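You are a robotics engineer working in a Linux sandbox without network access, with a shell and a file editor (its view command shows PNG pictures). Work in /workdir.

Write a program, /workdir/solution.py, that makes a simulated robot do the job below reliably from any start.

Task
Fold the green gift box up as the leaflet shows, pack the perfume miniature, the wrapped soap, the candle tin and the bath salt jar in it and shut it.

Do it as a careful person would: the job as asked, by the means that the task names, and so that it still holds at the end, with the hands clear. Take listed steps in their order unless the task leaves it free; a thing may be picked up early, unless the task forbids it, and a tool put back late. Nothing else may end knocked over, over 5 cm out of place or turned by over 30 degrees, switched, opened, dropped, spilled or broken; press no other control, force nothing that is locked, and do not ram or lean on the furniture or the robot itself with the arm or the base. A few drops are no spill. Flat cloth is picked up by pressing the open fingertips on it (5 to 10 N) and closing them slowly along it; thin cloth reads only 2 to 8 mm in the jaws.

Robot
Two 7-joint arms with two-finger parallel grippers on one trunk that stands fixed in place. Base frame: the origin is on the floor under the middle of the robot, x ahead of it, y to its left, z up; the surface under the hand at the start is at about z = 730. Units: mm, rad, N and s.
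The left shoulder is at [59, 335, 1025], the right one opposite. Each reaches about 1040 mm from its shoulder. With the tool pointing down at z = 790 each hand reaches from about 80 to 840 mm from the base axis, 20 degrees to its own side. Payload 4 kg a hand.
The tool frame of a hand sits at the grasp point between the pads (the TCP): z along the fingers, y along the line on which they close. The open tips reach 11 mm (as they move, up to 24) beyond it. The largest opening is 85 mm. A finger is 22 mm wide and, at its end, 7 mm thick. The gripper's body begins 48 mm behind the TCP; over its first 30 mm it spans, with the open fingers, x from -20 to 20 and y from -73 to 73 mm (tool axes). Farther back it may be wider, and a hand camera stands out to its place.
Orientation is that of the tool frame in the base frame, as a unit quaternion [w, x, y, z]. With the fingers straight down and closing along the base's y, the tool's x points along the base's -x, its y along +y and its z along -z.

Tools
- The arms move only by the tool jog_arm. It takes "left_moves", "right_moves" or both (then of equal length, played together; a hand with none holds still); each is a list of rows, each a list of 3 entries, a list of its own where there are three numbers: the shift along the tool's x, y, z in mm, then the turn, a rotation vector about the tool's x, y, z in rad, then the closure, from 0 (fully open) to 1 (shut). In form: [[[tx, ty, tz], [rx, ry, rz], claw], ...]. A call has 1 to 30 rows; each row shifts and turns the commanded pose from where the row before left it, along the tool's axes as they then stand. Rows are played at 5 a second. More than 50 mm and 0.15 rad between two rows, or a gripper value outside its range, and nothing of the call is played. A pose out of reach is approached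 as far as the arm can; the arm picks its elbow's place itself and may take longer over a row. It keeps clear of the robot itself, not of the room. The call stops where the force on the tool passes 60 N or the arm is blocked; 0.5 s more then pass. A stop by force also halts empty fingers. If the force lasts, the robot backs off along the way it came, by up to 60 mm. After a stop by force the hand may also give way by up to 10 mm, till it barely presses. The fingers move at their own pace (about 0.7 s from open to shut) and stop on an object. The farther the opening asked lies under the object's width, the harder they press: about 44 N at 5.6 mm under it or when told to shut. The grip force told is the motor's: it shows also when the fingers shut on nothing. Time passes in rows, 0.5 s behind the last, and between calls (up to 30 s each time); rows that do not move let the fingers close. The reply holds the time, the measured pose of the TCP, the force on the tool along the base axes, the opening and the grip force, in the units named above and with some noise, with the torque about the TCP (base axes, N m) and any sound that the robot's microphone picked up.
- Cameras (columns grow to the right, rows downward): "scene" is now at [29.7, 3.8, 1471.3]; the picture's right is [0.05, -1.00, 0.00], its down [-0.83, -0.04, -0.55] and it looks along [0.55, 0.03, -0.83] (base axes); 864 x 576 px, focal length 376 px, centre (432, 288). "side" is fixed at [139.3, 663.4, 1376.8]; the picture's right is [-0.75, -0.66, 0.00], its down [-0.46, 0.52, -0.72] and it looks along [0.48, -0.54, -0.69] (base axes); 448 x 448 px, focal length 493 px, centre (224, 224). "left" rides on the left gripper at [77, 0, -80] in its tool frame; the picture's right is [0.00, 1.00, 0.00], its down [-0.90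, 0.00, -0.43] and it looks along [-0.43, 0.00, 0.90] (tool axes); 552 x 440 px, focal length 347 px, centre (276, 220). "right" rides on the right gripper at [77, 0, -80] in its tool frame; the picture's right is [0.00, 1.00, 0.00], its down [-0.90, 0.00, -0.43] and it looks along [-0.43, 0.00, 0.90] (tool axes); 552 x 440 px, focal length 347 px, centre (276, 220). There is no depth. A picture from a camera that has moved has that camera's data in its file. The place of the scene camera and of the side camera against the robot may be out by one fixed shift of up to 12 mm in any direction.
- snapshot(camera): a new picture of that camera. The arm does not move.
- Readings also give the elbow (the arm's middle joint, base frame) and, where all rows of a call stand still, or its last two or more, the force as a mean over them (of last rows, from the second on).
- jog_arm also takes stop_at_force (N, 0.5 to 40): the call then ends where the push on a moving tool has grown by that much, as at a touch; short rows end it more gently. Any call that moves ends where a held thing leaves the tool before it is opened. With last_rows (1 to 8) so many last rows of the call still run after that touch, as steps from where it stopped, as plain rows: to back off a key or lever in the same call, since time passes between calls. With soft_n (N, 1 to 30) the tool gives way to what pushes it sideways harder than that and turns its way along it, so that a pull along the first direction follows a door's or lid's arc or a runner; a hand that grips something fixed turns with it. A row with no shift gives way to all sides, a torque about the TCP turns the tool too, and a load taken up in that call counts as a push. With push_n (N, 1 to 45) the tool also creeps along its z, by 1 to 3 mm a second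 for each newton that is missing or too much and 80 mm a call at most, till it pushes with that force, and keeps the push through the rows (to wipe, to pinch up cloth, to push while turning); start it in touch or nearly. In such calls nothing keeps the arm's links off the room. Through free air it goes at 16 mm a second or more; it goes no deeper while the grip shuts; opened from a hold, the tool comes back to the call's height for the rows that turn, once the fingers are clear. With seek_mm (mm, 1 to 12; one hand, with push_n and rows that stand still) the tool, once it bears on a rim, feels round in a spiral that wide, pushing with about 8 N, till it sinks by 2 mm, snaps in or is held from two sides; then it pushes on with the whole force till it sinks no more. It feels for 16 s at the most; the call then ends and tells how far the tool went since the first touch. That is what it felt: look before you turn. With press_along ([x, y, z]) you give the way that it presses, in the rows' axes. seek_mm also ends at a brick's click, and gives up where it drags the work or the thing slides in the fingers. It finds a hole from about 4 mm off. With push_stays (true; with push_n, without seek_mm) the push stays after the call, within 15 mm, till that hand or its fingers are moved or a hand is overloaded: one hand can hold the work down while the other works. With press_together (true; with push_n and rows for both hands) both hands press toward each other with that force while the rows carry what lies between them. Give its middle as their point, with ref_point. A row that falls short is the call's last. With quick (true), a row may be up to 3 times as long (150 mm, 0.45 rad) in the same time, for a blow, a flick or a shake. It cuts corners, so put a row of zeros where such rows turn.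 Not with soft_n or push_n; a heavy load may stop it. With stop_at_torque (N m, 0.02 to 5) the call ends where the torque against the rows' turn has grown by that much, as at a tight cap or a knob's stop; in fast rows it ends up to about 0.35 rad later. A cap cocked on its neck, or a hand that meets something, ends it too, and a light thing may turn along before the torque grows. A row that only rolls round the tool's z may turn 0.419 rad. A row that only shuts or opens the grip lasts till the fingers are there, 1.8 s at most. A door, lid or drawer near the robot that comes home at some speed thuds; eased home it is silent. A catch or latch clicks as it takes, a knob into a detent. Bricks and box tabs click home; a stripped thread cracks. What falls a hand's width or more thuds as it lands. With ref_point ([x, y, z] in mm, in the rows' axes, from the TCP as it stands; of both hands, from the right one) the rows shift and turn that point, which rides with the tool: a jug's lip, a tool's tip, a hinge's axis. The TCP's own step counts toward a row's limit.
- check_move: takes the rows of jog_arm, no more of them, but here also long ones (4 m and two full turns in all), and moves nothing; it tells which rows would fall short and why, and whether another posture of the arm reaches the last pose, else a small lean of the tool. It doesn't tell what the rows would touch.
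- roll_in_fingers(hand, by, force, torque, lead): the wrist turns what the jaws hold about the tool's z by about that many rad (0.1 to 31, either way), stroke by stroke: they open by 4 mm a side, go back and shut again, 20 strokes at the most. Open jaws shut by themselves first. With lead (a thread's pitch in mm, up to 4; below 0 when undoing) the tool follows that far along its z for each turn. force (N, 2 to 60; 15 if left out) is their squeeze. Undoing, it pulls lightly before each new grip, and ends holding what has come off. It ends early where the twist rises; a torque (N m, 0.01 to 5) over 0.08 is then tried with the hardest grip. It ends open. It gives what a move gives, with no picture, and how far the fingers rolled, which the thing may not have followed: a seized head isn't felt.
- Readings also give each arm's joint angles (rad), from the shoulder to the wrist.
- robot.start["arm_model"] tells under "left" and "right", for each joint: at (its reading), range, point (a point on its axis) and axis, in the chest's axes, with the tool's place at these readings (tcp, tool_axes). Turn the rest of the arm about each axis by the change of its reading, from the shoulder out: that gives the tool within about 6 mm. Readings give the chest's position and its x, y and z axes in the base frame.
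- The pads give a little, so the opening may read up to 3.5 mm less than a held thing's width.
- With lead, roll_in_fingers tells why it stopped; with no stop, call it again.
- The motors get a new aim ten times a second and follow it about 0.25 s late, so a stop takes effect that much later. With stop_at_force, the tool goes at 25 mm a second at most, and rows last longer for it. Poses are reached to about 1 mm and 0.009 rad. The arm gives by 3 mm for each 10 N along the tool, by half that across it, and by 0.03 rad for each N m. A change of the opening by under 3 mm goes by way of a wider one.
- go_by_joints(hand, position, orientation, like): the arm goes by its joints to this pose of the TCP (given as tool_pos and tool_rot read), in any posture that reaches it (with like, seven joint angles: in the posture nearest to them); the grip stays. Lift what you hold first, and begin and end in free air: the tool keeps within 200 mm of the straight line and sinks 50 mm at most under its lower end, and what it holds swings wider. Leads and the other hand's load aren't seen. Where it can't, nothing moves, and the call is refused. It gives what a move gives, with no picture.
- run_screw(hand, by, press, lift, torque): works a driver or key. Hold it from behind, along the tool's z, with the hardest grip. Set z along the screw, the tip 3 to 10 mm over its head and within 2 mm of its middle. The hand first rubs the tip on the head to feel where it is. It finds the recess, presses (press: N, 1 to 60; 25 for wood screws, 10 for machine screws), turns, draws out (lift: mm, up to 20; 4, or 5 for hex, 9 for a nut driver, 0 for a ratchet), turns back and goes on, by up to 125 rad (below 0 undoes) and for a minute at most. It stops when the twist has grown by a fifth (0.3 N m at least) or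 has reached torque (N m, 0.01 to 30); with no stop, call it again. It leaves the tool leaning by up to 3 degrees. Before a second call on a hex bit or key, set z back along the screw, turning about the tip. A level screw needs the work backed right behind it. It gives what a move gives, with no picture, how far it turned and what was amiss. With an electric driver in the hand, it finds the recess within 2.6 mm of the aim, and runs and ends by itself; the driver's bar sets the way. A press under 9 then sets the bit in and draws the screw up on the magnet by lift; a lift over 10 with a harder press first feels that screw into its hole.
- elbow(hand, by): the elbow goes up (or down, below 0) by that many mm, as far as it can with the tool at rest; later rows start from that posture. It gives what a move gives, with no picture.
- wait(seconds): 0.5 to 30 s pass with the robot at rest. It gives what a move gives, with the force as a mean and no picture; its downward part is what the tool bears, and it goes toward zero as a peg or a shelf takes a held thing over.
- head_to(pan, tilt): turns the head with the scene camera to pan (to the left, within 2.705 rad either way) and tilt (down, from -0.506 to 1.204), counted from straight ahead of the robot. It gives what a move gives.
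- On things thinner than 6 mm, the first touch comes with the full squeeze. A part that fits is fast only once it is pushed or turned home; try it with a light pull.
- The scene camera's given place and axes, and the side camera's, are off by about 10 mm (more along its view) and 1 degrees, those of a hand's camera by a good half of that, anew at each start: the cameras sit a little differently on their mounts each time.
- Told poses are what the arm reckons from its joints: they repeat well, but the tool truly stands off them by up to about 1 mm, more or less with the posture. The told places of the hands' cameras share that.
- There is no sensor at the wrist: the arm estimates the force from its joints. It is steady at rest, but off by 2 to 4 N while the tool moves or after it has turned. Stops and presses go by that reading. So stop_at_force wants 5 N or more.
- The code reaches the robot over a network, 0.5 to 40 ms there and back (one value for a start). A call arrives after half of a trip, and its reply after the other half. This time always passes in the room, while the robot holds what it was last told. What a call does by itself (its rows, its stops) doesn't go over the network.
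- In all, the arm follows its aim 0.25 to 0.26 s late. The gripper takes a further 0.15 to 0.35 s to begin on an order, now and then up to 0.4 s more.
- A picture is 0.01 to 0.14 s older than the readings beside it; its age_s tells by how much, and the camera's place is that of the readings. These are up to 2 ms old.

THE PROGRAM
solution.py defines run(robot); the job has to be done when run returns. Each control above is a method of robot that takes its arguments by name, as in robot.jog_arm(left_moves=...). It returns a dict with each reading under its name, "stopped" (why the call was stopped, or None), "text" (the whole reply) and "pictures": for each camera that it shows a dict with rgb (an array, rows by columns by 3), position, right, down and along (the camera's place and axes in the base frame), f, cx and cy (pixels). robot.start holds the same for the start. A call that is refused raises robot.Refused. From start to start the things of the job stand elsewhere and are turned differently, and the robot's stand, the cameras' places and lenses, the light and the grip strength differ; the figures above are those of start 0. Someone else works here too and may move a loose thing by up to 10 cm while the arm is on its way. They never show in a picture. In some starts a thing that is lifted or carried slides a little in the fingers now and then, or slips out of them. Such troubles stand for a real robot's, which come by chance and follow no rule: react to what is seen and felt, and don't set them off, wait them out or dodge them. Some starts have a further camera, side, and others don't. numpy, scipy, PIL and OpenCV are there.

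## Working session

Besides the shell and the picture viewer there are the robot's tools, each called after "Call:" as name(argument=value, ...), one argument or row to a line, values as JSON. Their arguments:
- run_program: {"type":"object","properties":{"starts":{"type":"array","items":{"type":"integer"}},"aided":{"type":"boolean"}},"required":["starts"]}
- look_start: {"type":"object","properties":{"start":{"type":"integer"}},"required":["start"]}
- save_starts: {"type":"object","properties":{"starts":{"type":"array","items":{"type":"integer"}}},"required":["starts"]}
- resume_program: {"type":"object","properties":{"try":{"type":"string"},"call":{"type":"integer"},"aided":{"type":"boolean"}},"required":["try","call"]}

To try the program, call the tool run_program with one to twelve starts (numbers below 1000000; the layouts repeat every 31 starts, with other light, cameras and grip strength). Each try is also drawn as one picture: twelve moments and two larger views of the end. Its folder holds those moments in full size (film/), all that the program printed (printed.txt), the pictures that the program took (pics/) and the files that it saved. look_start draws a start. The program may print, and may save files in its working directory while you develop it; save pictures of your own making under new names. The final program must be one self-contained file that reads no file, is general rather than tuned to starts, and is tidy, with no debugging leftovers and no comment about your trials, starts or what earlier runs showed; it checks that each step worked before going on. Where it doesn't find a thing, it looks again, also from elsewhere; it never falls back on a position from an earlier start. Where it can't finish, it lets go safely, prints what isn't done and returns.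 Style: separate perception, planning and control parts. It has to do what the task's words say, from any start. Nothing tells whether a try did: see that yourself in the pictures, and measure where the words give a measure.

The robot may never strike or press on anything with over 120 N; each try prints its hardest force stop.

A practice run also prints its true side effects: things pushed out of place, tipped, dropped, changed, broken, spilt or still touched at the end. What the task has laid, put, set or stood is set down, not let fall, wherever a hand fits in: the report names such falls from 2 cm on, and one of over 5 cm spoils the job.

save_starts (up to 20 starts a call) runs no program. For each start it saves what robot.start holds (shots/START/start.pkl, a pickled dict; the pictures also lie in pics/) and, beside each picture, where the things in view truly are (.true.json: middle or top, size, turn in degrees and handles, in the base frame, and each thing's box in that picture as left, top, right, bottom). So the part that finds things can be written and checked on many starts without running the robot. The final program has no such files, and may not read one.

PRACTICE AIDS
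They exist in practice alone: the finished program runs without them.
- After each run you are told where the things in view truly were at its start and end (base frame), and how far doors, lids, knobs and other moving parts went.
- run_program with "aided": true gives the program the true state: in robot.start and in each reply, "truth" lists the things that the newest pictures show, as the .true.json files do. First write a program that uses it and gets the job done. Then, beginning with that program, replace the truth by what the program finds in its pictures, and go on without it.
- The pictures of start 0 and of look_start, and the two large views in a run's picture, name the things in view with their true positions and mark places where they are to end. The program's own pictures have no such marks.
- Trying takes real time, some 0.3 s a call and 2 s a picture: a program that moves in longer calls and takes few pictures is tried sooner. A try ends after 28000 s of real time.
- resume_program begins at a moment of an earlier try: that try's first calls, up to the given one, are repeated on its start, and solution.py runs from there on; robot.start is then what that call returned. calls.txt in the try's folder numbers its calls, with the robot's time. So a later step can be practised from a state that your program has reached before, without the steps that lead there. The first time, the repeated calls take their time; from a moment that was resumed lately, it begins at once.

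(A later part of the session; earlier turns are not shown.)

```bash
cd /workdir && cat src/p4*.py
```

```text
# ======================================================================================
# Control
# ======================================================================================

JOINT_GIVE = vec(1.0, 1.0, 1.0, 1.0, 1.6, 1.6, 1.6) * 1e-6     # rad per N mm
HAND_GIVE = vec(0.22, 0.22, 0.32)                               # mm per N along the tool's axes
MOST_GIVE = 25.0
FULL_OPENING = 85.0
PAD = vec(*[(x, y, 0) for x in (-10.6, 10.6) for y in (-6.5, 6.5)])
FINGERS = np.concatenate([PAD, [(x, y, -6) for x in (-7.5, 7.5) for y in (-12.5, 12.5)]])


def tip_retreat(opening):
    """How far the fingertips draw back as they open."""
    return 56.7 - np.sqrt(57.0 ** 2 - (opening / 2 - 6) ** 2)


class Arms:
    """Both arms: what they were told, what they report and how they give under load."""

    def __init__(self, robot):
        self.robot, self.reply, self.model = robot, robot.start, robot.start["arm_model"]
        self.aims = {hand: self.pose(hand) for hand in HANDS}
        self.openings = dict.fromkeys(HANDS, FULL_OPENING)
        self.clicks = 0

    def take(self, reply):
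        self.reply = reply
        self.clicks += reply["text"].count("click")

    def pose(self, hand):
        axes = Rotation.from_quat(np.roll(self.reply[hand + "_tool_rot"], -1)).as_matrix()
        return vec(*self.reply[hand + "_tool_pos"]) + axes[:, 2] * TIP, axes

    def width(self, hand):
        return self.reply[hand + "_grip_width"]

    def balls(self):
        """Balls (x, y, z, radius) that wrap both arms."""
        balls = []
        for hand in HANDS:
            (tip, axes), elbow = self.pose(hand), vec(*self.reply[hand + "_elbow"])
            own = hand_balls(self.width(hand))
            balls.append(np.c_[tip + (own[:, :3] - UP * TIP) @ axes.T, own[:, 3]])
            for end, radius in ((tip - axes[:, 2] * (TIP + WRIST), 55), (SHOULDERS[hand], 68)):
                balls.append(np.c_[np.linspace(elbow, end, 8), np.full(8, radius)])
        return np.concatenate(balls)

    def give(self, hand):
        """The matrix that takes a force at the fingertips to how far they yield."""
        model, (tip, axes) = self.model[hand], self.pose(hand)
        rot, shift = np.transpose(self.reply["chest axes"]), vec(*self.reply["chest position"])
        levers = []
        for point, axis, at, now in zip(model["point"], model["axis"], model["at"], self.reply[hand + "_joint angles"]):
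            levers.append(np.cross(rot @ unit(axis), tip - rot @ point - shift))
            step = turn(axis, np.degrees(now - at))
            rot, shift = rot @ step, shift + rot @ (point - step @ point)
        return np.transpose(levers) * JOINT_GIVE @ levers + axes * HAND_GIVE @ axes.T

    def lag(self, hand):
        """How far the fingertips stay short of their aim."""
        return self.aims[hand][0] - self.pose(hand)[0]

    def rows(self, paths, pace):
        """The jog rows that lead the hands together through their poses, `pace` mm a row at most."""
        rows = {hand: [] for hand in paths}
        for index in range(max(map(len, paths.values()))):
            legs, count = {}, 1
            for hand, path in paths.items():
                (tip, axes), (new_tip, new_axes) = self.aims[hand], path[min(index, len(path) - 1)]
                spin = Rotation.from_matrix(axes.T @ new_axes).as_rotvec()
                count = max(count, np.linalg.norm(new_tip - tip) / pace, np.linalg.norm(spin) / 0.14)
                legs[hand], self.aims[hand] = (tip, axes, new_tip - tip, spin), (new_tip, new_axes)
            count = int(np.ceil(count - 1e-6))
            for hand, (tip, axes, shift, spin) in legs.items():
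                step = Rotation.from_rotvec(spin / count).as_matrix()
                for _ in range(count):
                    move = axes.T @ shift / count - (step[:, 2] - UP) * TIP
                    rows[hand].append([move.tolist(), (spin / count).tolist(), 1 - self.openings[hand] / FULL_OPENING])
                    axes = axes @ step
        return rows

    def play(self, paths, pace=45.0):
        rows = self.rows(paths, pace)
        for first in range(0, len(next(iter(rows.values()))), 30):
            self.take(self.robot.jog_arm(**{hand + "_moves": rows[hand][first:first + 30] for hand in paths}))
            fault = self.reply["stopped"] or ("out of reach" in self.reply["text"] and "a pose was out of reach")
            if fault:
                self.aims.update({hand: self.pose(hand) for hand in paths})
                raise Trouble(fault)

    def play_free(self, paths, pace=45.0):
        """Move through free air, and take up the small error with which the hands arrive."""
        self.play({hand: list(path) + [path[-1]] for hand, path in paths.items()}, pace)
        for hand in paths:
            if np.linalg.norm(self.lag(hand)) > 6:
                raise Trouble(f"the {hand} hand did not arrive")
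            self.aims[hand] = self.pose(hand)[0], self.aims[hand][1]

    def grip(self, hand, opening):
        self.openings[hand] = float(np.clip(opening, 0, FULL_OPENING))
        self.play({hand: [self.aims[hand]]})

    def wait(self, seconds):
        self.take(self.robot.wait(seconds=seconds))

    def rise(self, height):
        """Take off any push, then lift both hands straight up to a height over the table."""
        poses = {hand: (self.pose(hand)[0], self.aims[hand][1]) for hand in HANDS}
        if max(np.linalg.norm(self.lag(hand)) for hand in HANDS) > 3:
            self.play({hand: [(tip + UP, axes)] for hand, (tip, axes) in poses.items()}, 8)
        self.play({hand: [(tip + UP * max(TABLE_Z + height - tip[2], 0), axes)]
                   for hand, (tip, axes) in poses.items()}, 25)

    def reset(self, hand, tip, axes):
        """Go to a pose by the joints, into the plain elbow-up posture."""
        side = 1 if hand == "left" else -1
        swing = -side * np.radians(bearing(tip - SHOULDERS[hand]))
        roll = wrap(np.pi - side * np.radians(bearing(-axes[:, 0])) - swing, 2 * np.pi)
        self.take(self.robot.go_by_joints(
            hand=hand, position=(tip - axes[:, 2] * TIP).tolist(), like=[swing, 0.5, 0, 1.5, 0, 1.1, roll],
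            orientation=np.roll(Rotation.from_matrix(axes).as_quat(), 1).tolist()))
        self.aims[hand] = self.pose(hand) if self.reply["stopped"] else (tip, axes)


class Finger:
    """One hand, addressed in the box frame."""

    def __init__(self, arms, hand, box):
        self.arms, self.hand, self.box = arms, hand, box

    def axes(self):
        return frame(self.box.pose)[1].T @ self.arms.aims[self.hand][1]

    def tip(self):
        return to_local(self.box.pose, self.arms.pose(self.hand)[0])

    def aim(self, tip, push=(0, 0, 0), axes=None):
        """The pose to ask for so that the tip, held back at `tip`, pushes with the force `push`."""
        turned = frame(self.box.pose)[1]
        give = self.arms.give(self.hand) @ turned @ push
        give *= MOST_GIVE / max(np.linalg.norm(give), MOST_GIVE)
        return to_base(self.box.pose, tip) + give, turned @ (self.axes() if axes is None else axes)

    def touching(self, point, normal, axes=None, corners=FINGERS):
        """Where the tip is when the fingers touch, at `point`, a surface with that outward normal."""
        corners = corners @ (self.axes() if axes is None else axes).T
        heights = corners @ normal
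        weights = np.exp((heights.min() - heights) / 1.2)
        corner = weights @ corners / weights.sum()
        return point - corner + normal * (corner @ normal - heights.min())

    def follow(self, aims, pace=45.0):
        self.arms.play({self.hand: aims}, pace)

    def move(self, tip, push=(0, 0, 0), pace=25.0):
        self.follow([self.aim(tip, push)], pace)

    def move_free(self, tip, pace=25.0):
        self.arms.play_free({self.hand: [self.aim(tip)]}, pace)

    def stand_off(self, out):
        """From a point on the table to the tip, when the pad stands there and faces against `out`."""
        pad = PAD @ self.axes().T
        return -out * (pad @ out).min() - UP * pad[:, 2].min()


def swung(out, degrees):
    """The ways along a panel and toward which it turns, when it is folded up by an angle."""
    a = np.radians(degrees)
    return out * np.cos(a) + UP * np.sin(a), UP * np.cos(a) - out * np.sin(a)


def hold_down(finger, spot, force, brace=(0, 0, 0)):
    """Press on the card at a spot (x, y, height of its surface)."""
    tip = vec(*spot[:2], finger.touching(vec(*spot), UP)[2])
    finger.move(tip - UP, pace=4)
    finger.move(tip, brace - UP * force, pace=6)
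    if abs(finger.tip()[2] - tip[2]) > 6:
        raise Trouble("the holding finger did not land on the card")


def find_edge(finger, edge, out, force):
    """Slide the pad over the table against a cut edge and push on it; returns where the tip then is."""
    tip = edge + finger.stand_off(out)
    finger.move_free(tip + out * 9 + UP * 7)
    finger.move(tip + out * 9, -UP * 3, pace=4)
    tip[2] = max(finger.tip()[2], tip[2] - 0.7)
    expected = tip @ out
    for _ in range(4):
        finger.move(tip, -out * force - UP * 2, pace=4)
        short = (finger.tip() - tip) @ out
        tip = tip + out * short
        if abs(tip @ out - expected) > 10:
            raise Trouble("the card's edge was not where it was seen")
        if abs(short) < 1.2:
            break
    return tip


def lift_edge(finger, hinge, out, length, force, lead, rows):
    """Push on a flat panel's cut edge, so that friction lifts it, and lead it up to 60 degrees."""
    pivot = find_edge(finger, hinge + out * length, out, force) - out * length + UP * 0.5
    aims = []
    for angle in np.linspace(0, 61, rows + 1)[1:]:
        along, ahead = swung(out, angle)
        tip = pivot + along * length + ahead * lead * np.interp(angle, [0, 14, 25, 60], [0, 0.7, 0.9, 0.4])
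        aims.append(finger.aim(tip, -along * force * np.interp(angle, [25, 60], [1, 0.8])))
    finger.follow(aims)


def crease(finger, hinge, out, length, angle, force, seconds):
    """Push a half-raised panel upright and on to `angle`, so that it stands when it has sprung back."""
    radius, stand_off = 0.7 * length, finger.stand_off(out)

    def on_panel(degrees):
        along, ahead = swung(out, degrees)
        return finger.touching(hinge + UP * CARD / 2 + along * radius - ahead * CARD / 2, -ahead)

    def pressing(degrees, push):
        return finger.aim(on_panel(degrees), swung(out, degrees)[1] * push)
    clear = hinge + stand_off + out * (length + 6)
    finger.follow([finger.aim(clear + UP * max(finger.tip()[2] - 4, 5)), finger.aim(clear + UP * 5)], 12)
    finger.follow([finger.aim(hinge + stand_off + out * length * np.cos(np.radians(d))
                              + UP * np.interp(d, [25, 90], [5, radius]), -out * 6) for d in np.linspace(25, 80, 8)]
                  + [pressing(d, np.interp(d, [80, angle - 20, angle], [4, min(force, 8), force]))
                     for d in np.linspace(84, angle, int((angle - 80) / 9) + 1)])
    for _ in range(3):
        short = (on_panel(angle) - finger.tip()) @ swung(out, angle)[1]
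        if short < 0.6:
            break
        force += min(2.2 * short, 5)
        finger.follow([pressing(angle, force)])
    finger.arms.wait(seconds)
    finger.follow([pressing(d, 0) for d in np.linspace(angle - 10, 70, 5)]
                  + [finger.aim(hinge + stand_off + out * 24 + UP * radius)])


def swing_ear(finger, sx, sy, angle, force, seconds):
    """Sweep an ear in round its upright hinge."""
    def pressing(degrees, push):
        a = np.radians(degrees)
        along, normal = vec(-sx * np.sin(a), sy * np.cos(a), 0), vec(sx * np.cos(a), sy * np.sin(a), 0)
        point = vec(96.5 * sx, 73.3 * sy, np.interp(degrees, [20, 110], [10, 16])) + along * 27
        return finger.aim(point + normal * (CARD / 2 - (FINGERS @ finger.axes().T @ normal).min()), -normal * push)
    finger.follow([pressing(-65, 0)] + [pressing(d, np.interp(d, [angle - 20, angle], [2, force]))
                                        for d in np.linspace(-65, angle, 19)], 15)
    finger.arms.wait(seconds)
    finger.follow([pressing(d, 0) for d in np.linspace(angle - 15, 55, 7)])


def roll_wall(finger):
    """Push the raised front strip upright, then over the ears and down into the box."""
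    out = vec(0, -1, 0)
    aims = [finger.aim(vec(0, y, z) + finger.stand_off(out)) for y, z in ((-108, 68), (-98, 66), (-88, 65), (-78, 64))]
    for angle in np.arange(35, 181, 5.0):
        along, ahead = swung(out, 90 + angle)
        pivot = vec(0, -76.5, 39.5) + 7 * swung(out, 90 + angle / 2)[0]
        aims.append(finger.aim(finger.touching(pivot + along * 28 - ahead * CARD / 2, -ahead, corners=PAD), ahead * 6))
    finger.follow(aims)
    finger.move(vec(0, -36, 14), pace=6)


def pinch_wall(finger):
    """Squeeze the inner wall against the front wall, low down, till its tabs stand over their slots."""
    arms, hand = finger.arms, finger.hand
    arms.grip(hand, 52)
    finger.move_free(vec(0, -60, 48))
    finger.move(vec(0, -60, 22), pace=6)
    if arms.lag(hand)[2] < -5:
        raise Trouble("the fingers landed on the front wall")
    finger.move(vec(0, -60, 3), pace=6)
    for opening in (36, 24, 0):
        arms.openings[hand] = opening
        finger.move(vec(0, -78 + max(opening, 10) / 2, 5.2 - tip_retreat(opening)), pace=4)
        arms.wait(0.6)
    width = arms.width(hand)
    arms.grip(hand, 26)
    finger.move(vec(0, -72, 58))
    arms.grip(hand, 0)
    return width


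def on_lid(wall, lid, distance):
    """A point on the lid's outer face at a distance from its hinge, for angles of back wall and lid."""
    back = vec(0, 1, 0)
    along, ahead = swung(back, wall + lid)
    return vec(0, 76.5, CARD / 2) + swung(back, wall)[0] * 38 + along * distance - ahead * CARD / 2


class LidHand:
    """A hand at the back (side 1) or front (side -1) of the box, led by the pad's edge that faces it."""

    def __init__(self, finger, side):
        self.finger, self.side, self.camera = finger, side, split_axes(finger.axes())[0]

    def aim(self, point, lean, push=(0, 0, 0)):
        axes = hand_axes(self.camera, 90 * self.side, lean)
        return self.finger.aim(self.finger.touching(vec(*point), vec(0, self.side, 0), axes, PAD), push, axes)

    def trace(self, points, lean, pace=45.0, push=(0, 0, 0)):
        """Lead the edge through points (y, z) in the box's middle plane."""
        self.finger.follow([self.aim((0, *point), lean, push) for point in points], pace)

    def carry(self, keys, rows=4):
        """Lead the edge over the lid by keys (back wall's angle, lid's angle, distance, lift, lean)."""
        aims = []
        for first, last in zip(keys, keys[1:]):
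            for wall, lid, distance, lift, lean in np.linspace(first, last, rows + 1)[1:]:
                aims.append(self.aim(on_lid(wall, lid, distance) + UP * lift, lean))
        self.finger.follow(aims)


def crease_lid(back):
    """With the floor held down, raise the lid and fold it till it and the back wall stay half raised."""
    find_edge(back.finger, vec(0, 259.2, 0), vec(0, 1, 0), 10)
    back.carry([(0, 0, 138, 0, 0), (4, 12, 138, 0, 0), (9, 28, 139, 0, 0), (12, 46, 140, 0, 0)])
    back.trace([(270, 100), (290, 16)], 0, 20)
    back.carry([(0, 14, 165, -22, 0), (0, 15, 143, -22, 0), (8, 38, 143, -22, 8), (10, 62, 121, 0, 20),
                (9, 83, 105, 0, 20), (3, 89, 50, 0, 20), (0, 88, 10, 0, 20)])
    back.trace([(114, 8), (112, 8)] + [on_lid(a, 0, 0)[1:] + [-2.5 - 1.5 * np.sin(np.radians(a)), 9]
                                       for a in (4, 8, 12, 16, 21, 26, 31, 36, 41, 46)], 20)
    back.finger.arms.wait(2)
    back.trace([(100, 26), (110, 18), (125, 12), (160, 12)], 20)


def crease_back_wall(back, front):
    """With the front hand as a stop, push the back wall upright."""
    front.trace([(-96, 55)], 28)
    front.trace([(-96, 12), (-90, 12)], 28, 15)
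    front.trace([(-78, 12)], 28, 4)
    points = [(76.5 + 38 * np.cos(np.radians(a)) - 6, 1.5 + 38 * np.sin(np.radians(a)) - np.interp(a, [22, 45, 90], [7, 8, 12]))
              for a in np.linspace(28, 98, 12)]
    back.trace([(140, 9), (122, 9), (113, 9), (109, 9)] + points, 16)
    back.finger.arms.wait(4)
    back.trace([(80, 27), (92, 26), (105, 24), (120, 24)], 16)


def pin_lid(back):
    """Bring the lid over and pin its hinge down on the back ears."""
    back.carry([(30, 50, 17, 0, 16), (48, 50, 17, 0, 16), (66, 54, 17, 0, 16), (84, 60, 17, 0, 16),
                (92, 66, 17, 0, 16), (92, 72, 17, -2, 16)])
    back.finger.follow([back.aim((0, 60, 45.5), 16, vec(0, -2, -24))], 3)


def tuck_lid(back, front):
    """Push the flap in over the front wall, let the lid sink, and press it home."""
    front.trace([(-104, 30)], 20)
    front.trace([(y, 45) for y in (-104, -92, -87, -83, -79, -75, -71, -67, -64, -61)], 3)
    back.finger.follow([back.aim((0, y, z), lean, vec(0, -5, -26))
                        for y, z, lean in np.linspace((62, 45.5, 16), (61, 41, 0), 7)[1:]])
    front.finger.follow([front.aim((x, -61, 45), 3) for x in (20, -20, 0)], 7)
    front.trace([(-70, 45), (-80, 48), (-85, 75), (-40, 80)], 3, 20)
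    front.trace([(-40, 37)], 3, 6, -UP * 8)
    back.finger.arms.wait(5)
```

```bash
cd /workdir && cat src/p5*.py
```

```text
# ======================================================================================
# The job
# ======================================================================================

HOVER = 105.0
CARRY = 48.0        # height of a carried good's foot over the table
TRIES = 3


class Job:
    """Goes through the leaflet's steps, and checks each before the next."""

    def __init__(self, robot):
        self.robot, self.arms, self.room, self.box = robot, Arms(robot), Room(), Box()
        self.cameras = {name: Camera(name) for name in ("scene",) + HANDS}
        self.todo, self.tries, self.places = leaflet_steps(), {}, {}

    # ---- looking

    def view(self, name):
        return View(self.cameras[name], self.robot.snapshot(camera=name)["pictures"][name], self.arms.balls())

    def look(self, names=("scene",) + HANDS, moved=()):
        """Update the box from new pictures; returns how far it was from where it was expected."""
        before = to_base(self.box.pose, Room.BORNE)
        if not self.box.track([self.view(name) for name in names], moved):
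            raise Trouble("the box is not where it was expected")
        return np.linalg.norm(to_base(self.box.pose, Room.BORNE) - before, axis=1).max()

    def survey(self):
        """Find the blank, learn the cameras' errors from it, and map what stands round it."""
        for hand in HANDS:
            self.arms.reset(hand, *PARKED[hand])
            self.arms.grip(hand, 0)
        scene = self.view("scene")
        _, pose = search_box(scene, {}, vec(550, 80), 350, np.arange(-180, 180, 5))
        self.box.pose = fit_box([scene], pose, {}, spans=(15, 8, 4))[0]
        self.map_room(scene)
        for hand in HANDS:
            self.calibrate(hand)
        self.travel({})
        scene = self.view("scene")
        fit_box(self.calibration + [scene], self.box.pose, {}, cameras=[scene.camera], spans=(40, 25, 15, 8, 4, 3, 2))
        self.map_room(scene)

    def calibrate(self, hand):
        views = []
        for swing in (-110, 0, 110):
            self.travel({hand: viewpoint(self.room, hand, to_base(self.box.pose, (0, 50, 0)), 330, [swing, swing * 0.8])})
            views.append(self.view(hand))
        self.box.pose, _, outlines = fit_box(views, self.box.pose, {}, cameras=[self.cameras[hand]],
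                                             spans=(30, 20, 12, 8, 4, 2, 1.5))
        self.calibration = views

    def map_room(self, scene):
        room = Room()
        room.note_table(to_base(self.box.pose, Room.BORNE))
        room.add("board", Block(find_board(scene)[1], BOARD[:2] + (36,)))
        room.add("leaflet", Block(find_leaflet(scene)[1], LEAFLET, LEAFLET_SLOPE))
        room.note_table(find_table(scene, room.table, BLANK.edges(self.box.pose, {})))
        self.room = room

    # ---- moving

    def hover_height(self):
        return max(HOVER, self.box.height() + 30)

    def above(self, tip, axes):
        """The pose in the base frame that hovers over a pose in the box frame."""
        return to_base(self.box.pose, (*tip[:2], self.hover_height())), frame(self.box.pose)[1] @ axes

    def travel(self, ends):
        """Take the hands to poses over the table; a hand without one parks."""
        self.arms.play_free(transit(self.room, self.arms.aims, {**PARKED, **ends}))

    def approach(self, keys):
        """Hover over the first key poses, and make sure that the box is still there."""
        self.travel({hand: self.above(*poses[0]) for hand, poses in keys.items()})
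        if self.look(("scene", *keys)) > 20:
            raise Trouble("the box has been moved")

    def take_stance(self, stance, force, brace=(0, 0, 0)):
        """Bring both hands down and hold the card with one; returns the working and the holding finger."""
        self.approach(stance.keys)
        worker, holder = (Finger(self.arms, hand, self.box) for hand in (stance.worker, other(stance.worker)))
        firsts = {finger: stance.keys[finger.hand][0] for finger in (worker, holder)}
        self.arms.play_free({finger.hand: [finger.aim((*tip[:2], max(tip[2], 18)), axes=axes)]
                             for finger, (tip, axes) in firsts.items()}, 25)
        hold_down(holder, (*firsts[holder][0][:2], CARD), force, brace)
        if self.look(HANDS) > 12:
            raise Trouble("the box has been moved")
        return worker, holder

    def slide_box(self, hand, grip, poses):
        """Pinch a standing side and slide the box through the poses."""
        self.approach({hand: [grip]})
        finger, (tip, axes) = Finger(self.arms, hand, self.box), grip
        self.arms.grip(hand, 32)
        self.arms.play_free({hand: [finger.aim(tip, axes=axes)]}, 15)
        self.arms.grip(hand, 0)
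        try:
            self.arms.play({hand: [(to_base(pose, tip), frame(pose)[1] @ axes) for pose in poses]}, 20)
        finally:
            now, now_axes = self.arms.pose(hand)
            yaw = bearing(now_axes[:, 0]) - bearing(axes[:, 0])
            self.box.pose = vec(*(now - frame((0, 0, yaw))[1] @ tip)[:2], yaw)
            self.arms.grip(hand, 32)
        self.arms.rise(HOVER)
        self.arms.grip(hand, 0)
        self.look(("scene", hand))

    # ---- the steps

    def raise_flap(self, step, stance):
        out, length = step.where
        hinge = (stance.keys[stance.worker][0][0] - out * (length + 22)) * [1, 1, 0]
        worker, _ = self.take_stance(stance, 34, out * 5)
        if self.box.angles.get(step.name, 0) < 22:
            lift_edge(worker, hinge, out, length, 18 if step.name == "flap" else 16, 7, 14)
        angle, force, seconds = (100, 6, 1) if step.name == "flap" else (157, 14, 2.5)
        again = self.tries.get(step.name, 0) * (self.box.angles.get(step.name, 0) > step.goal[step.name][0] - 15)
        crease(worker, hinge, out, length, angle + min(4 * again, 9), force, seconds * (1 + again))

    def swing_ear(self, step, stance):
        worker, _ = self.take_stance(stance, 22)
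        swing_ear(worker, *step.where, *((160, 5, 4) if step.where[1] > 0 else (150, 2, 0.5)))

    def roll_wall(self, step, stance):
        out = vec(0, -1, 0)
        worker, _ = self.take_stance(stance, 30, out * 3)
        lift_edge(worker, out * 76.5, out, 81.5, 9, 2.2, 18)
        roll_wall(worker)

    def lock_wall(self, step, stance):
        self.approach(stance.keys)
        finger = Finger(self.arms, stance.worker, self.box)
        pinch_wall(finger)
        hold_down(finger, (0, -73, 41), 22)

    def shut_lid(self, step, stance):
        worker, holder = self.take_stance(stance, 32)
        back, front = LidHand(worker, 1), LidHand(holder, -1)
        crease_lid(back)
        holder.move(holder.tip() + UP, pace=8)
        holder.move(holder.tip() + UP * 55)
        crease_back_wall(back, front)
        pin_lid(back)
        tuck_lid(back, front)

    def pack(self, step, stance):
        for good in GOODS:
            if not self.is_packed(good):
                self.pack_good(good, stance.worker)

    # ---- the goods

    def level_at(self, place):
        """Height of what a good stands on at a place."""
        point = vec(*place[:2], TABLE_Z + 1)
        if self.room.blocks["board"].gap(point) < 0:
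            return TABLE_Z + BOARD[2]
        panel = BLANK.panel_at(to_local(self.box.pose, point[None]))[0]
        return TABLE_Z + CARD * (panel >= 0 and abs(self.box.angles.get(BLANK.NAMES[panel], 0)) < 10)

    def spot(self, view, good, middle, half):
        """Note where a view shows a good near a place; tells whether it does."""
        score, place = find_good(view, good, middle, half, self.level_at(middle), 2.0)
        score, place = find_good(view, good, place, 8, self.level_at(place))
        if score > 0.35:
            self.places[good] = place
        return score > 0.35

    def search_good(self, good, hand):
        middles = [self.places[good]] if good in self.places else []
        middles += [self.room.blocks["board"].pose, self.box.pose]
        for turns, middle in itertools.product(([-30, 0, 30], [-110, -80, 80, 110]), middles):
            self.travel({hand: viewpoint(self.room, hand, vec(*middle[:2], TABLE_Z), 320, turns)})
            view = self.view(hand)
            for another in GOODS:
                if another not in self.places:
                    self.spot(view, another, middle, 170)
            if self.spot(view, good, middle, 200):
                return
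        raise Trouble(f"the {good.name} cannot be found")

    def is_packed(self, good):
        return good in self.places and np.abs(to_local(self.box.pose, (*self.places[good][:2], 0))[:2] - good.slot).max() < 9

    def pack_good(self, good, hand):
        arms = self.arms
        if good not in self.places:
            self.search_good(good, hand)
        for _ in range(3):
            neighbours = [Block(place, (g.size[0], g.size[1] + 38 * (g is GOODS[0]), 40))
                          for g, place in self.places.items() if g is not good]
            planned = self.places[good]
            hand, (tip, axes), put = plan_grasp(self.room, good, planned, self.level_at(planned), self.box.pose, neighbours)
            arms.openings[hand] = good.size[0] + 18
            self.travel({hand: (tip + UP * 70, axes)})
            if not self.spot(self.view(hand), good, planned, 25):
                self.search_good(good, hand)
            elif np.linalg.norm((self.places[good] - planned)[:2]) < 10 and abs(wrap(self.places[good][2] - planned[2], 180)) < 15:
                break
        else:
            raise Trouble(f"the {good.name} is not seen the same twice")
        place = self.places[good]
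        tip, axes = vec(*place[:2], tip[2]), turn(UP, wrap(place[2] - planned[2], 180)) @ axes
        arms.play_free({hand: [(tip + UP * 32, axes), (tip + UP * 14, axes)]}, 12)
        arms.play_free({hand: [(tip, axes)]}, 6)
        arms.grip(hand, 0)
        if abs(arms.width(hand) - good.size[0] + 1.5) > 5:
            raise Trouble(f"the {good.name} is not in the fingers")
        finger, lifted = Finger(arms, hand, self.box), (vec(*tip[:2], TABLE_Z + CARRY + GRASP_HEIGHT), axes)
        poses, count = glide(self.room, hand, lifted, finger.aim((*good.slot, CARRY + GRASP_HEIGHT), axes=put))
        arms.play({hand: [lifted]}, 12)
        arms.play_free({hand: list(zip(*poses(count)))}, 30)
        self.look(("scene", hand))
        arms.play_free({hand: [finger.aim((*good.slot, CARRY + GRASP_HEIGHT), axes=put)]}, 20)
        finger.move((*good.slot, 24), pace=8)
        if arms.lag(hand)[2] < -5:
            raise Trouble(f"the {good.name} met something over its place")
        finger.move((*good.slot, CARD + GRASP_HEIGHT), -UP * 2, pace=5)
        finger.move(finger.tip())
        arms.grip(hand, good.size[0] + 10)
        arms.rise(HOVER)
        self.places[good] = to_base(self.box.pose, (*good.slot, 0))
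        if not self.spot(self.view(hand), good, self.places[good], 25) or not self.is_packed(good):
            raise Trouble(f"the {good.name} is not in its place")
        arms.grip(hand, 0)

    # ---- the order of things

    def choose(self):
        """The next step and the stance for it, after sliding the box to a better place if need be."""
        def easiest():
            return min(((step, step.stance(self.room, self.box.pose)) for step in due(self.todo)),
                       key=lambda choice: choice[1].cost)
        step, stance = easiest()
        if stance.cost > 1.4:
            gain, *route = slide_route(self.room, self.box.pose, self.box.angles, self.todo)
            if gain > 0.7:
                self.slide_box(*route)
                step, stance = easiest()
        return step, stance

    def unmet(self, step):
        return [f"the {name} stands at {self.box.angles.get(name, 0):.0f} degrees"
                for name, (low, high) in step.goal.items() if not low <= self.box.angles.get(name, 0) <= high]

    def advance(self):
        self.step = None
        step, stance = self.choose()
        self.step = step
        getattr(self, step.motion)(step, stance)
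        self.box.angles.update(step.leaves)
        self.arms.rise(self.hover_height())
        self.look(("scene", *stance.keys), step.leaves)
        if self.unmet(step):
            raise Trouble(", ".join(self.unmet(step)))
        self.todo.remove(step)

    def recover(self):
        """Let go, get clear and see how things stand."""
        self.arms.rise(self.hover_height())
        self.arms.wait(0.5)
        self.arms.aims = {hand: self.arms.pose(hand) for hand in HANDS}
        for hand in HANDS:
            self.arms.grip(hand, 0)
        self.look(moved=self.step.leaves if self.step else ())

    def run(self):
        self.survey()
        while self.todo:
            try:
                self.advance()
            except Trouble:
                name = self.step.name if self.step else "slide"
                self.tries[name] = self.tries.get(name, 0) + 1
                if self.tries[name] >= TRIES:
                    raise
                self.recover()
        self.travel({})


def run(robot):
    Job(robot).run()
```

```bash
cd /workdir && cat src/p2*.py
```

```text
# ======================================================================================
# Perception
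# ======================================================================================

class Camera:
    """What is learnt about one camera: its colour cast and the error of its told place."""

    def __init__(self, name):
        self.name = name
        self.gains = None
        self.mount = np.zeros(6)    # shift (mm) and turn (degrees) in the camera's own axes
        self.spread = vec(12, 12, 15, 1.2, 1.2, 1.2) if name == "scene" else vec(7, 7, 7, 0.8, 0.8, 0.8)

    def balance(self, rgb):
        """Take the white table, the largest bright area, as neutral."""
        pixels = rgb[::3, ::3].reshape(-1, 3) + 1.0
        pixels = pixels[(pixels[:, 1] < 1.4 * pixels[:, 0]) & (pixels.max(1) < 254)]
        pixels = pixels[pixels.sum(1) >= np.percentile(pixels.sum(1), 60)]
        self.gains = np.median(pixels[:, 1:2] / pixels, 0)


class View:
    """One picture, with the balls of the robot that may hide things in it."""

    def __init__(self, camera, picture, balls):
        self.camera, self.balls = camera, balls
        if camera.gains is None:
            camera.balance(picture["rgb"])
        self.rgb = (picture["rgb"] * camera.gains).astype(np.float32)
        self.told_eye = np.array(picture["position"], float)
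        told = np.stack([picture["right"], picture["down"], picture["along"]], 1)
        self.told_axes = Rotation.from_matrix(told).as_matrix()
        self.f, self.centre = picture["f"], vec(picture["cx"], picture["cy"]) - 0.5
        self.size = vec(*self.rgb.shape[1::-1])
        self.green = self.rgb[..., 1] - self.rgb[..., 0]
        self.light = self.rgb[..., 1] + self.rgb[..., 0] + 16

    def place(self, mount=None):
        mount = self.camera.mount if mount is None else mount
        return (self.told_eye + self.told_axes @ mount[:3],
                self.told_axes @ Rotation.from_rotvec(np.radians(mount[3:])).as_matrix())

    def project(self, points, mount=None):
        eye, axes = self.place(mount)
        local = (points - eye) @ axes
        return self.centre + self.f * local[..., :2] / np.maximum(local[..., 2:], 1.0)

    def rays(self, pixels):
        flat = (pixels - self.centre) / self.f
        return unit(np.concatenate([flat, np.ones_like(flat[..., :1])], -1)) @ self.place()[1].T

    def on_level(self, pixels, z):
        eye, rays = self.place()[0], self.rays(pixels)
        return eye + rays * (z - eye[2]) / np.minimum(rays[..., 2:], -1e-3)

    def shows(self, points, margin=4):
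        """Whether points lie in the picture and are not hidden by the robot."""
        pixels, eye = self.project(points), self.place()[0]
        seen = np.all((pixels > margin) & (pixels < self.size - 1 - margin), -1)
        reach, rays = np.linalg.norm(points - eye, axis=-1), unit(points - eye)
        for *middle, radius in self.balls:
            offset = middle - eye
            span = offset @ offset
            if span > (radius + 12) ** 2:
                along = rays @ offset
                seen &= (along < 0) | (along > reach) | (span - along ** 2 > (radius + 3) ** 2)
        return seen

    def sample(self, image, pixels):
        grid = pixels.reshape(-1, pixels.shape[-2], 2).astype(np.float32)
        values = cv2.remap(image, grid, None, cv2.INTER_LINEAR, borderMode=cv2.BORDER_REPLICATE)
        return values.reshape(pixels.shape[:-1] + image.shape[2:])

    def from_above(self, middle, half, step, z):
        """The picture laid on a level plane: colours, where they are valid, and each cell's place."""
        ticks = np.arange(-half, half + step / 2, step)
        x, y = np.meshgrid(middle[0] + ticks, middle[1] + ticks)
        points = np.stack([x, y, np.full_like(x, z)], -1)
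        return self.sample(self.rgb, self.project(points)), self.shows(points, 0), points


def greenness(rgb):
    """About 1 on the card and 0 on everything that is not green."""
    red, green, blue = np.moveaxis(rgb, -1, 0)
    return np.clip((green - np.maximum(red, blue - 3)) / (green + 12) / 0.1 - 0.6, 0, 1)


def likeness(rgb, colour, tolerance):
    """1 where the hue is that of the colour, falling to 0 at the tolerance."""
    red = rgb[..., :1] + 4
    miss = np.linalg.norm((rgb[..., :1] - rgb[..., 1:]) / red - colour, axis=-1)
    return np.clip(2 - 2 * miss / tolerance, 0, 1) * (rgb.max(-1) > 45)


def patch(size, yaw, step, half, is_round=False):
    """Picture (0..1) of a centred rectangle or disc."""
    ticks = np.arange(-half, half + 1) * step
    cells = np.stack([*np.meshgrid(ticks, ticks), np.zeros((len(ticks),) * 2)], -1)
    x, y = cells @ heading(yaw), cells @ heading(yaw + 90)
    outside = np.hypot(x, y) - size[0] / 2 if is_round else np.maximum(abs(x) - size[0] / 2, abs(y) - size[1] / 2)
    return np.clip(0.5 - outside / step, 0, 1)


def match(image, valid, template):
    """How well a 0..1 image fits a signed template at each cell, from -1 to 1."""
    signed = np.where(valid, 2 * image - 1, 0).astype(np.float32)
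    kernel = (template / np.abs(template).sum()).astype(np.float32)
    return cv2.filter2D(signed, -1, kernel, borderType=cv2.BORDER_CONSTANT)


def best_of(yaws, scores_at, points):
    """(score, pose) of the best cell at the best yaw."""
    found = []
    for yaw in yaws:
        scores = scores_at(yaw)
        cell = np.unravel_index(np.argmax(scores), scores.shape)
        found.append((float(scores[cell]), vec(*points[cell][:2], yaw)))
    return max(found, key=lambda f: f[0])


def find_board(view):
    """(score, pose) of the wooden board, with the goods on it counted as part of it."""
    step = 4.0
    rgb, valid, points = view.from_above(vec(600, 0), 600, step, TABLE_Z + BOARD[2])
    wood = likeness(rgb, WOOD, 0.2)
    laden = np.max([wood] + [likeness(rgb, good.colour, 0.3) for good in GOODS if any(good.colour)], 0)
    table = likeness(rgb, (0, 0), 0.15) * (rgb[..., 1] > 0.6 * np.percentile(rgb[valid][:, 1], 75))

    def scores_at(yaw):
        board = patch(BOARD, yaw, step, 42)
        around = patch(np.add(BOARD, 40), yaw, step, 42) - board
        return (match(laden, valid, board) + (match(table, valid, around) - match(wood, valid, around)) / 2) / 2
    return best_of(np.arange(0, 180, 4), scores_at, points)


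def find_leaflet(view):
    """(score, pose) of the leaflet, from the grid of its green drawings."""
    green = greenness(view.rgb)
    _, _, stats, middles = cv2.connectedComponentsWithStats((green > 0.5).astype(np.uint8))
    blobs = view.on_level(middles[1:][stats[1:, cv2.CC_STAT_AREA] > 40], TABLE_Z + DRAWING_ROWS[0])

    def on_face(columns, heights):
        return [(c * DRAWING_PITCH, z * LEAFLET_SLOPE - LEAFLET[1] / 2, z) for c in columns for z in heights]
    drawn = on_face((-1, 0, 1), DRAWING_ROWS + DRAWING_ROWS[:1])
    bare = on_face((-2, -0.5, 0.5, 2), DRAWING_ROWS) + on_face((-1, 0, 1), (-5, 80))
    found = [(0.0, None)]
    for (a, b), column in itertools.product(itertools.permutations(blobs, 2), (-0.5, 0.5)):
        if abs(np.linalg.norm(b - a) - DRAWING_PITCH) < 25:
            yaw = bearing(b - a)
            middle = (a + b) / 2 - frame((0, 0, yaw))[1] @ on_face([column], DRAWING_ROWS[:1])[0]
            pose = vec(*middle[:2], yaw)
            if to_local(pose, view.place()[0])[1] < 0:
                good, bad = (view.sample(green, view.project(to_base(pose, p))).mean() for p in (drawn, bare))
                found.append((good - bad, pose))
    return max(found, key=lambda f: f[0])


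def find_table(view, seeds, blank):
    """Points of bare table: the even, neutral areas that lie among the seeds or touch the blank."""
    step = 4.0
    rgb, valid, points = view.from_above(vec(600, 100), 500, step, TABLE_Z)
    rgb = cv2.medianBlur(np.ascontiguousarray(rgb), 5)
    light = np.log(cv2.GaussianBlur(rgb.mean(-1), (0, 0), 1.0) + 1)
    slope = np.hypot(*np.gradient(light))
    even = valid & (slope < 0.006) & (likeness(rgb, (0, 0), 0.12) > 0.5)
    even = cv2.erode(even.astype(np.uint8), np.ones((3, 3), np.uint8))
    _, labels = cv2.connectedComponents(even, connectivity=4)
    outside = hull_distance(seeds, points)
    inner = (outside < -25) & (even > 0)
    usual = np.median(light[inner])
    inner |= (hull_distance(blank, points) < 12) & (even > 0)
    chosen = np.isin(labels, labels[inner & (light > usual - 0.08)]) & (light > usual - 0.15)
    return points[chosen & (outside < 220)]


def find_good(view, good, middle, half, foot_z, step=1.0):
    """(score, pose) of a good standing on a level at foot_z, by its label and the colour round it."""
    rgb, valid, points = view.from_above(middle, half + 35, step, foot_z + good.size[2])
    cream = likeness(rgb, CREAM, 0.13)
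    colour = likeness(rgb, good.colour, 0.25 if any(good.colour) else 0.13)

    def scores_at(yaw):
        label, top = (patch(size, yaw, step, int(40 / step), good.is_round) for size in (good.label, good.size))
        return (match(cream, valid, label) + match(colour * (1 - cream), valid, top - label)) / 2
    return best_of([0] if good.is_round else np.arange(0, 180, 3 * step), scores_at, points)


def search_box(view, angles, middle, half, yaws):
    """(score, pose) of the box, roughly, by its green shape."""
    step, size = 4.0, 90
    rgb, valid, points = view.from_above(middle, half + 300, step, TABLE_Z + CARD)
    green, eye = greenness(rgb), view.place()[0]

    def scores_at(yaw):
        shape = np.zeros((2 * size + 1,) * 2, np.uint8)
        for name, rot, shift in zip(BLANK.NAMES, *BLANK.placed(vec(*middle[:2], yaw), angles)):
            corners = np.array(PANELS[name][3]) @ rot[:, :2].T + shift
            corners = eye + (corners - eye) * (TABLE_Z + CARD - eye[2]) / (corners[:, 2:] - eye[2])
            cells = (corners[:, :2] - middle[:2]) / step + size
            cv2.fillPoly(shape, [np.round(cells).astype(np.int32)], 1)
        ring = cv2.dilate(shape, np.ones((13, 13), np.uint8)) - shape
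        return match(green, valid, shape / shape.sum() - ring / ring.sum())
    return best_of(yaws, scores_at, points)


class Outline:
    """The points of the model at which a view should show green end."""

    def __init__(self, view, pose, angles):
        self.view = view
        rots, shifts = BLANK.placed(pose, angles)
        eye = view.place()[0]
        rot, shift = rots[BLANK.owner], shifts[BLANK.owner]
        middle = np.einsum("nij,nj->ni", rot, BLANK.points) + shift
        outward = np.einsum("nij,nj->ni", rot, BLANK.normals)
        facing = np.sum(unit(eye - middle) * rot[:, :, 2], 1)
        face = np.sign(facing)[:, None] * CARD / 2
        points = middle + face * rot[:, :, 2]
        pixels = view.project(points)
        along = unit(view.project(points + np.cross(outward, rot[:, :, 2])) - pixels)
        normals = along[:, ::-1] * [1, -1]
        normals *= np.sign(np.sum(normals * (view.project(points + outward) - pixels), 1))[:, None]
        reach = np.linalg.norm(points - eye, axis=1)
        rim = np.sum(normals * (view.project(middle - face * rot[:, :, 2]) - pixels), 1)
        inner = BLANK.first_hit(rots, shifts, eye, view.rays(pixels - 2 * normals))
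        own = BLANK.first_hit(rots, shifts, eye, unit(points - outward - eye))
        beyond = [BLANK.first_hit(rots, shifts, eye, view.rays(pixels + (np.maximum(rim, 0)[:, None] + d) * normals))
                  for d in (2, 4)]
        open_behind = np.isinf(beyond[0]) & np.isinf(beyond[1])
        shows_rim = BLANK.is_cut & (rim > 2.0) & (beyond[0] > reach + 6)
        keep = (view.shows(points) & (np.abs(facing) > 0.12) & (own > reach - 3) & np.isfinite(inner)
                & ((open_behind & (BLANK.is_cut | (rim < 0.3))) | shows_rim))
        self.owner, self.flat = BLANK.owner[keep], (BLANK.points + face * UP)[keep]
        self.pixels, self.normals, self.scale = pixels[keep], normals[keep], reach[keep] / view.f

    def measure(self, span):
        """Look within span (mm) across each point for the end of green; set `targets` and `found`."""
        self.found, self.targets = np.zeros(len(self.pixels), bool), self.pixels
        if not len(self.pixels):
            return self
        limit = np.maximum(span / self.scale, 1.5)
        steps = np.arange(-np.ceil(limit.max()) - 3, np.ceil(limit.max()) + 3.1, 0.5)
        line = self.pixels[:, None] + steps[None, :, None] * self.normals[:, None]
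        beside = (self.normals[:, ::-1] * [1, -1])[:, None] * 1.5
        green, light = (sum(self.view.sample(image, line + k * beside) for k in (-1, 0, 1))
                        for image in (self.view.green, self.view.light))
        drop = green[:, :-4] - green[:, 4:]
        hue = green / light
        inside, outside, offsets = hue[:, :-10], hue[:, 10:], steps[5:-5]
        fit = (inside > 0.13) & (outside < 0.62 * inside) & (np.abs(offsets) <= limit[:, None])
        merit = np.where(fit, drop[:, 3:-3] * (1 - 0.4 * (offsets / limit[:, None]) ** 2), 0)
        best = np.argmax(merit, 1)
        rows = np.arange(len(best))
        around = np.maximum(drop[rows[:, None], best[:, None] + np.arange(7)], 0)
        around = np.maximum(around - 0.4 * around[:, 3:4], 0)
        offset = offsets[best] + 0.5 * (around @ np.arange(-3, 4)) / np.maximum(around.sum(1), 1e-6)
        self.found = merit[rows, best] > 12
        self.targets = self.pixels + offset[:, None] * self.normals
        return self

    def misses(self, rots, shifts, mount=None):
        """Distances (pixels) from the found edges to the model's."""
        points = np.einsum("nij,nj->ni", rots[self.owner], self.flat) + shifts[self.owner]
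        return np.sum((self.view.project(points, mount) - self.targets) * self.normals, 1)[self.found]


def fit_box(views, pose, angles, free=(), cameras=(), spans=(8, 4, 2, 1.5)):
    """Refine the pose, the hinges named in `free` and the mounts of `cameras` on the edges in the views."""
    pose, angles = np.array(pose, float), dict(angles)
    start = np.concatenate([pose, [angles.get(n, 0.0) for n in free], np.zeros(6 * len(cameras))])
    spread = np.concatenate([[40, 40, 20], np.full(len(free), 12.0)] + [c.spread for c in cameras])

    def unpack(x):
        mounts = dict(zip(cameras, x[3 + len(free):].reshape(-1, 6)))
        return x[:3], {**angles, **dict(zip(free, x[3:]))}, mounts

    def residuals(x):
        at, folds, mounts = unpack(x)
        rots, shifts = BLANK.placed(at, folds)
        return np.concatenate([o.misses(rots, shifts, mounts.get(o.view.camera)) for o in outlines])

    x = np.concatenate([start[:3 + len(free)]] + [c.mount for c in cameras])
    for span in spans:
        outlines = [Outline(view, pose, angles).measure(span) for view in views]
        width = np.concatenate([np.maximum(span / 3 / o.scale[o.found], 0.5) for o in outlines])
        if len(width) < 20:
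            break
        miss = residuals(x)
        slopes = np.stack([(residuals(x + step) - miss) / 0.02 for step in np.eye(len(x)) * 0.02], 1)
        change = np.zeros(len(x))
        for _ in range(8):
            weight = 1 / (1 + ((miss + slopes @ change) / width) ** 2) / 2
            normal = slopes.T @ (slopes * weight[:, None]) + np.diag(spread ** -2.0)
            change = -np.linalg.solve(normal, slopes.T @ (weight * miss) + (x - start) / spread ** 2)
        x = x + change
        pose, angles, mounts = unpack(x)
        for camera, mount in mounts.items():
            camera.mount = mount
    return pose, angles, [Outline(view, pose, angles).measure(1.5) for view in views]


def agreement(outlines, panels=None):
    """How many of the expected edge points were found, and how many were expected."""
    wanted = [BLANK.NAMES.index(n) for n in panels or BLANK.NAMES]
    found = np.concatenate([o.found[np.isin(o.owner, wanted)] for o in outlines])
    return int(found.sum()), len(found)




class Box:
    """What is known of the box: its pose and the angles of its hinges."""

    def __init__(self):
        self.pose, self.angles = None, {}

    def height(self):
        return BLANK.edges(self.pose, self.angles)[:, 2].max() - TABLE_Z

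    def track(self, views, moved=()):
        """Follow the box in new views; the hinges named in `moved` may now stand at any angle."""
        self.pose, _, outlines = fit_box(views, self.pose, self.angles, spans=(10, 6, 3, 2, 1.5))
        found, expected = agreement(outlines)
        return found > 0.4 * expected
```

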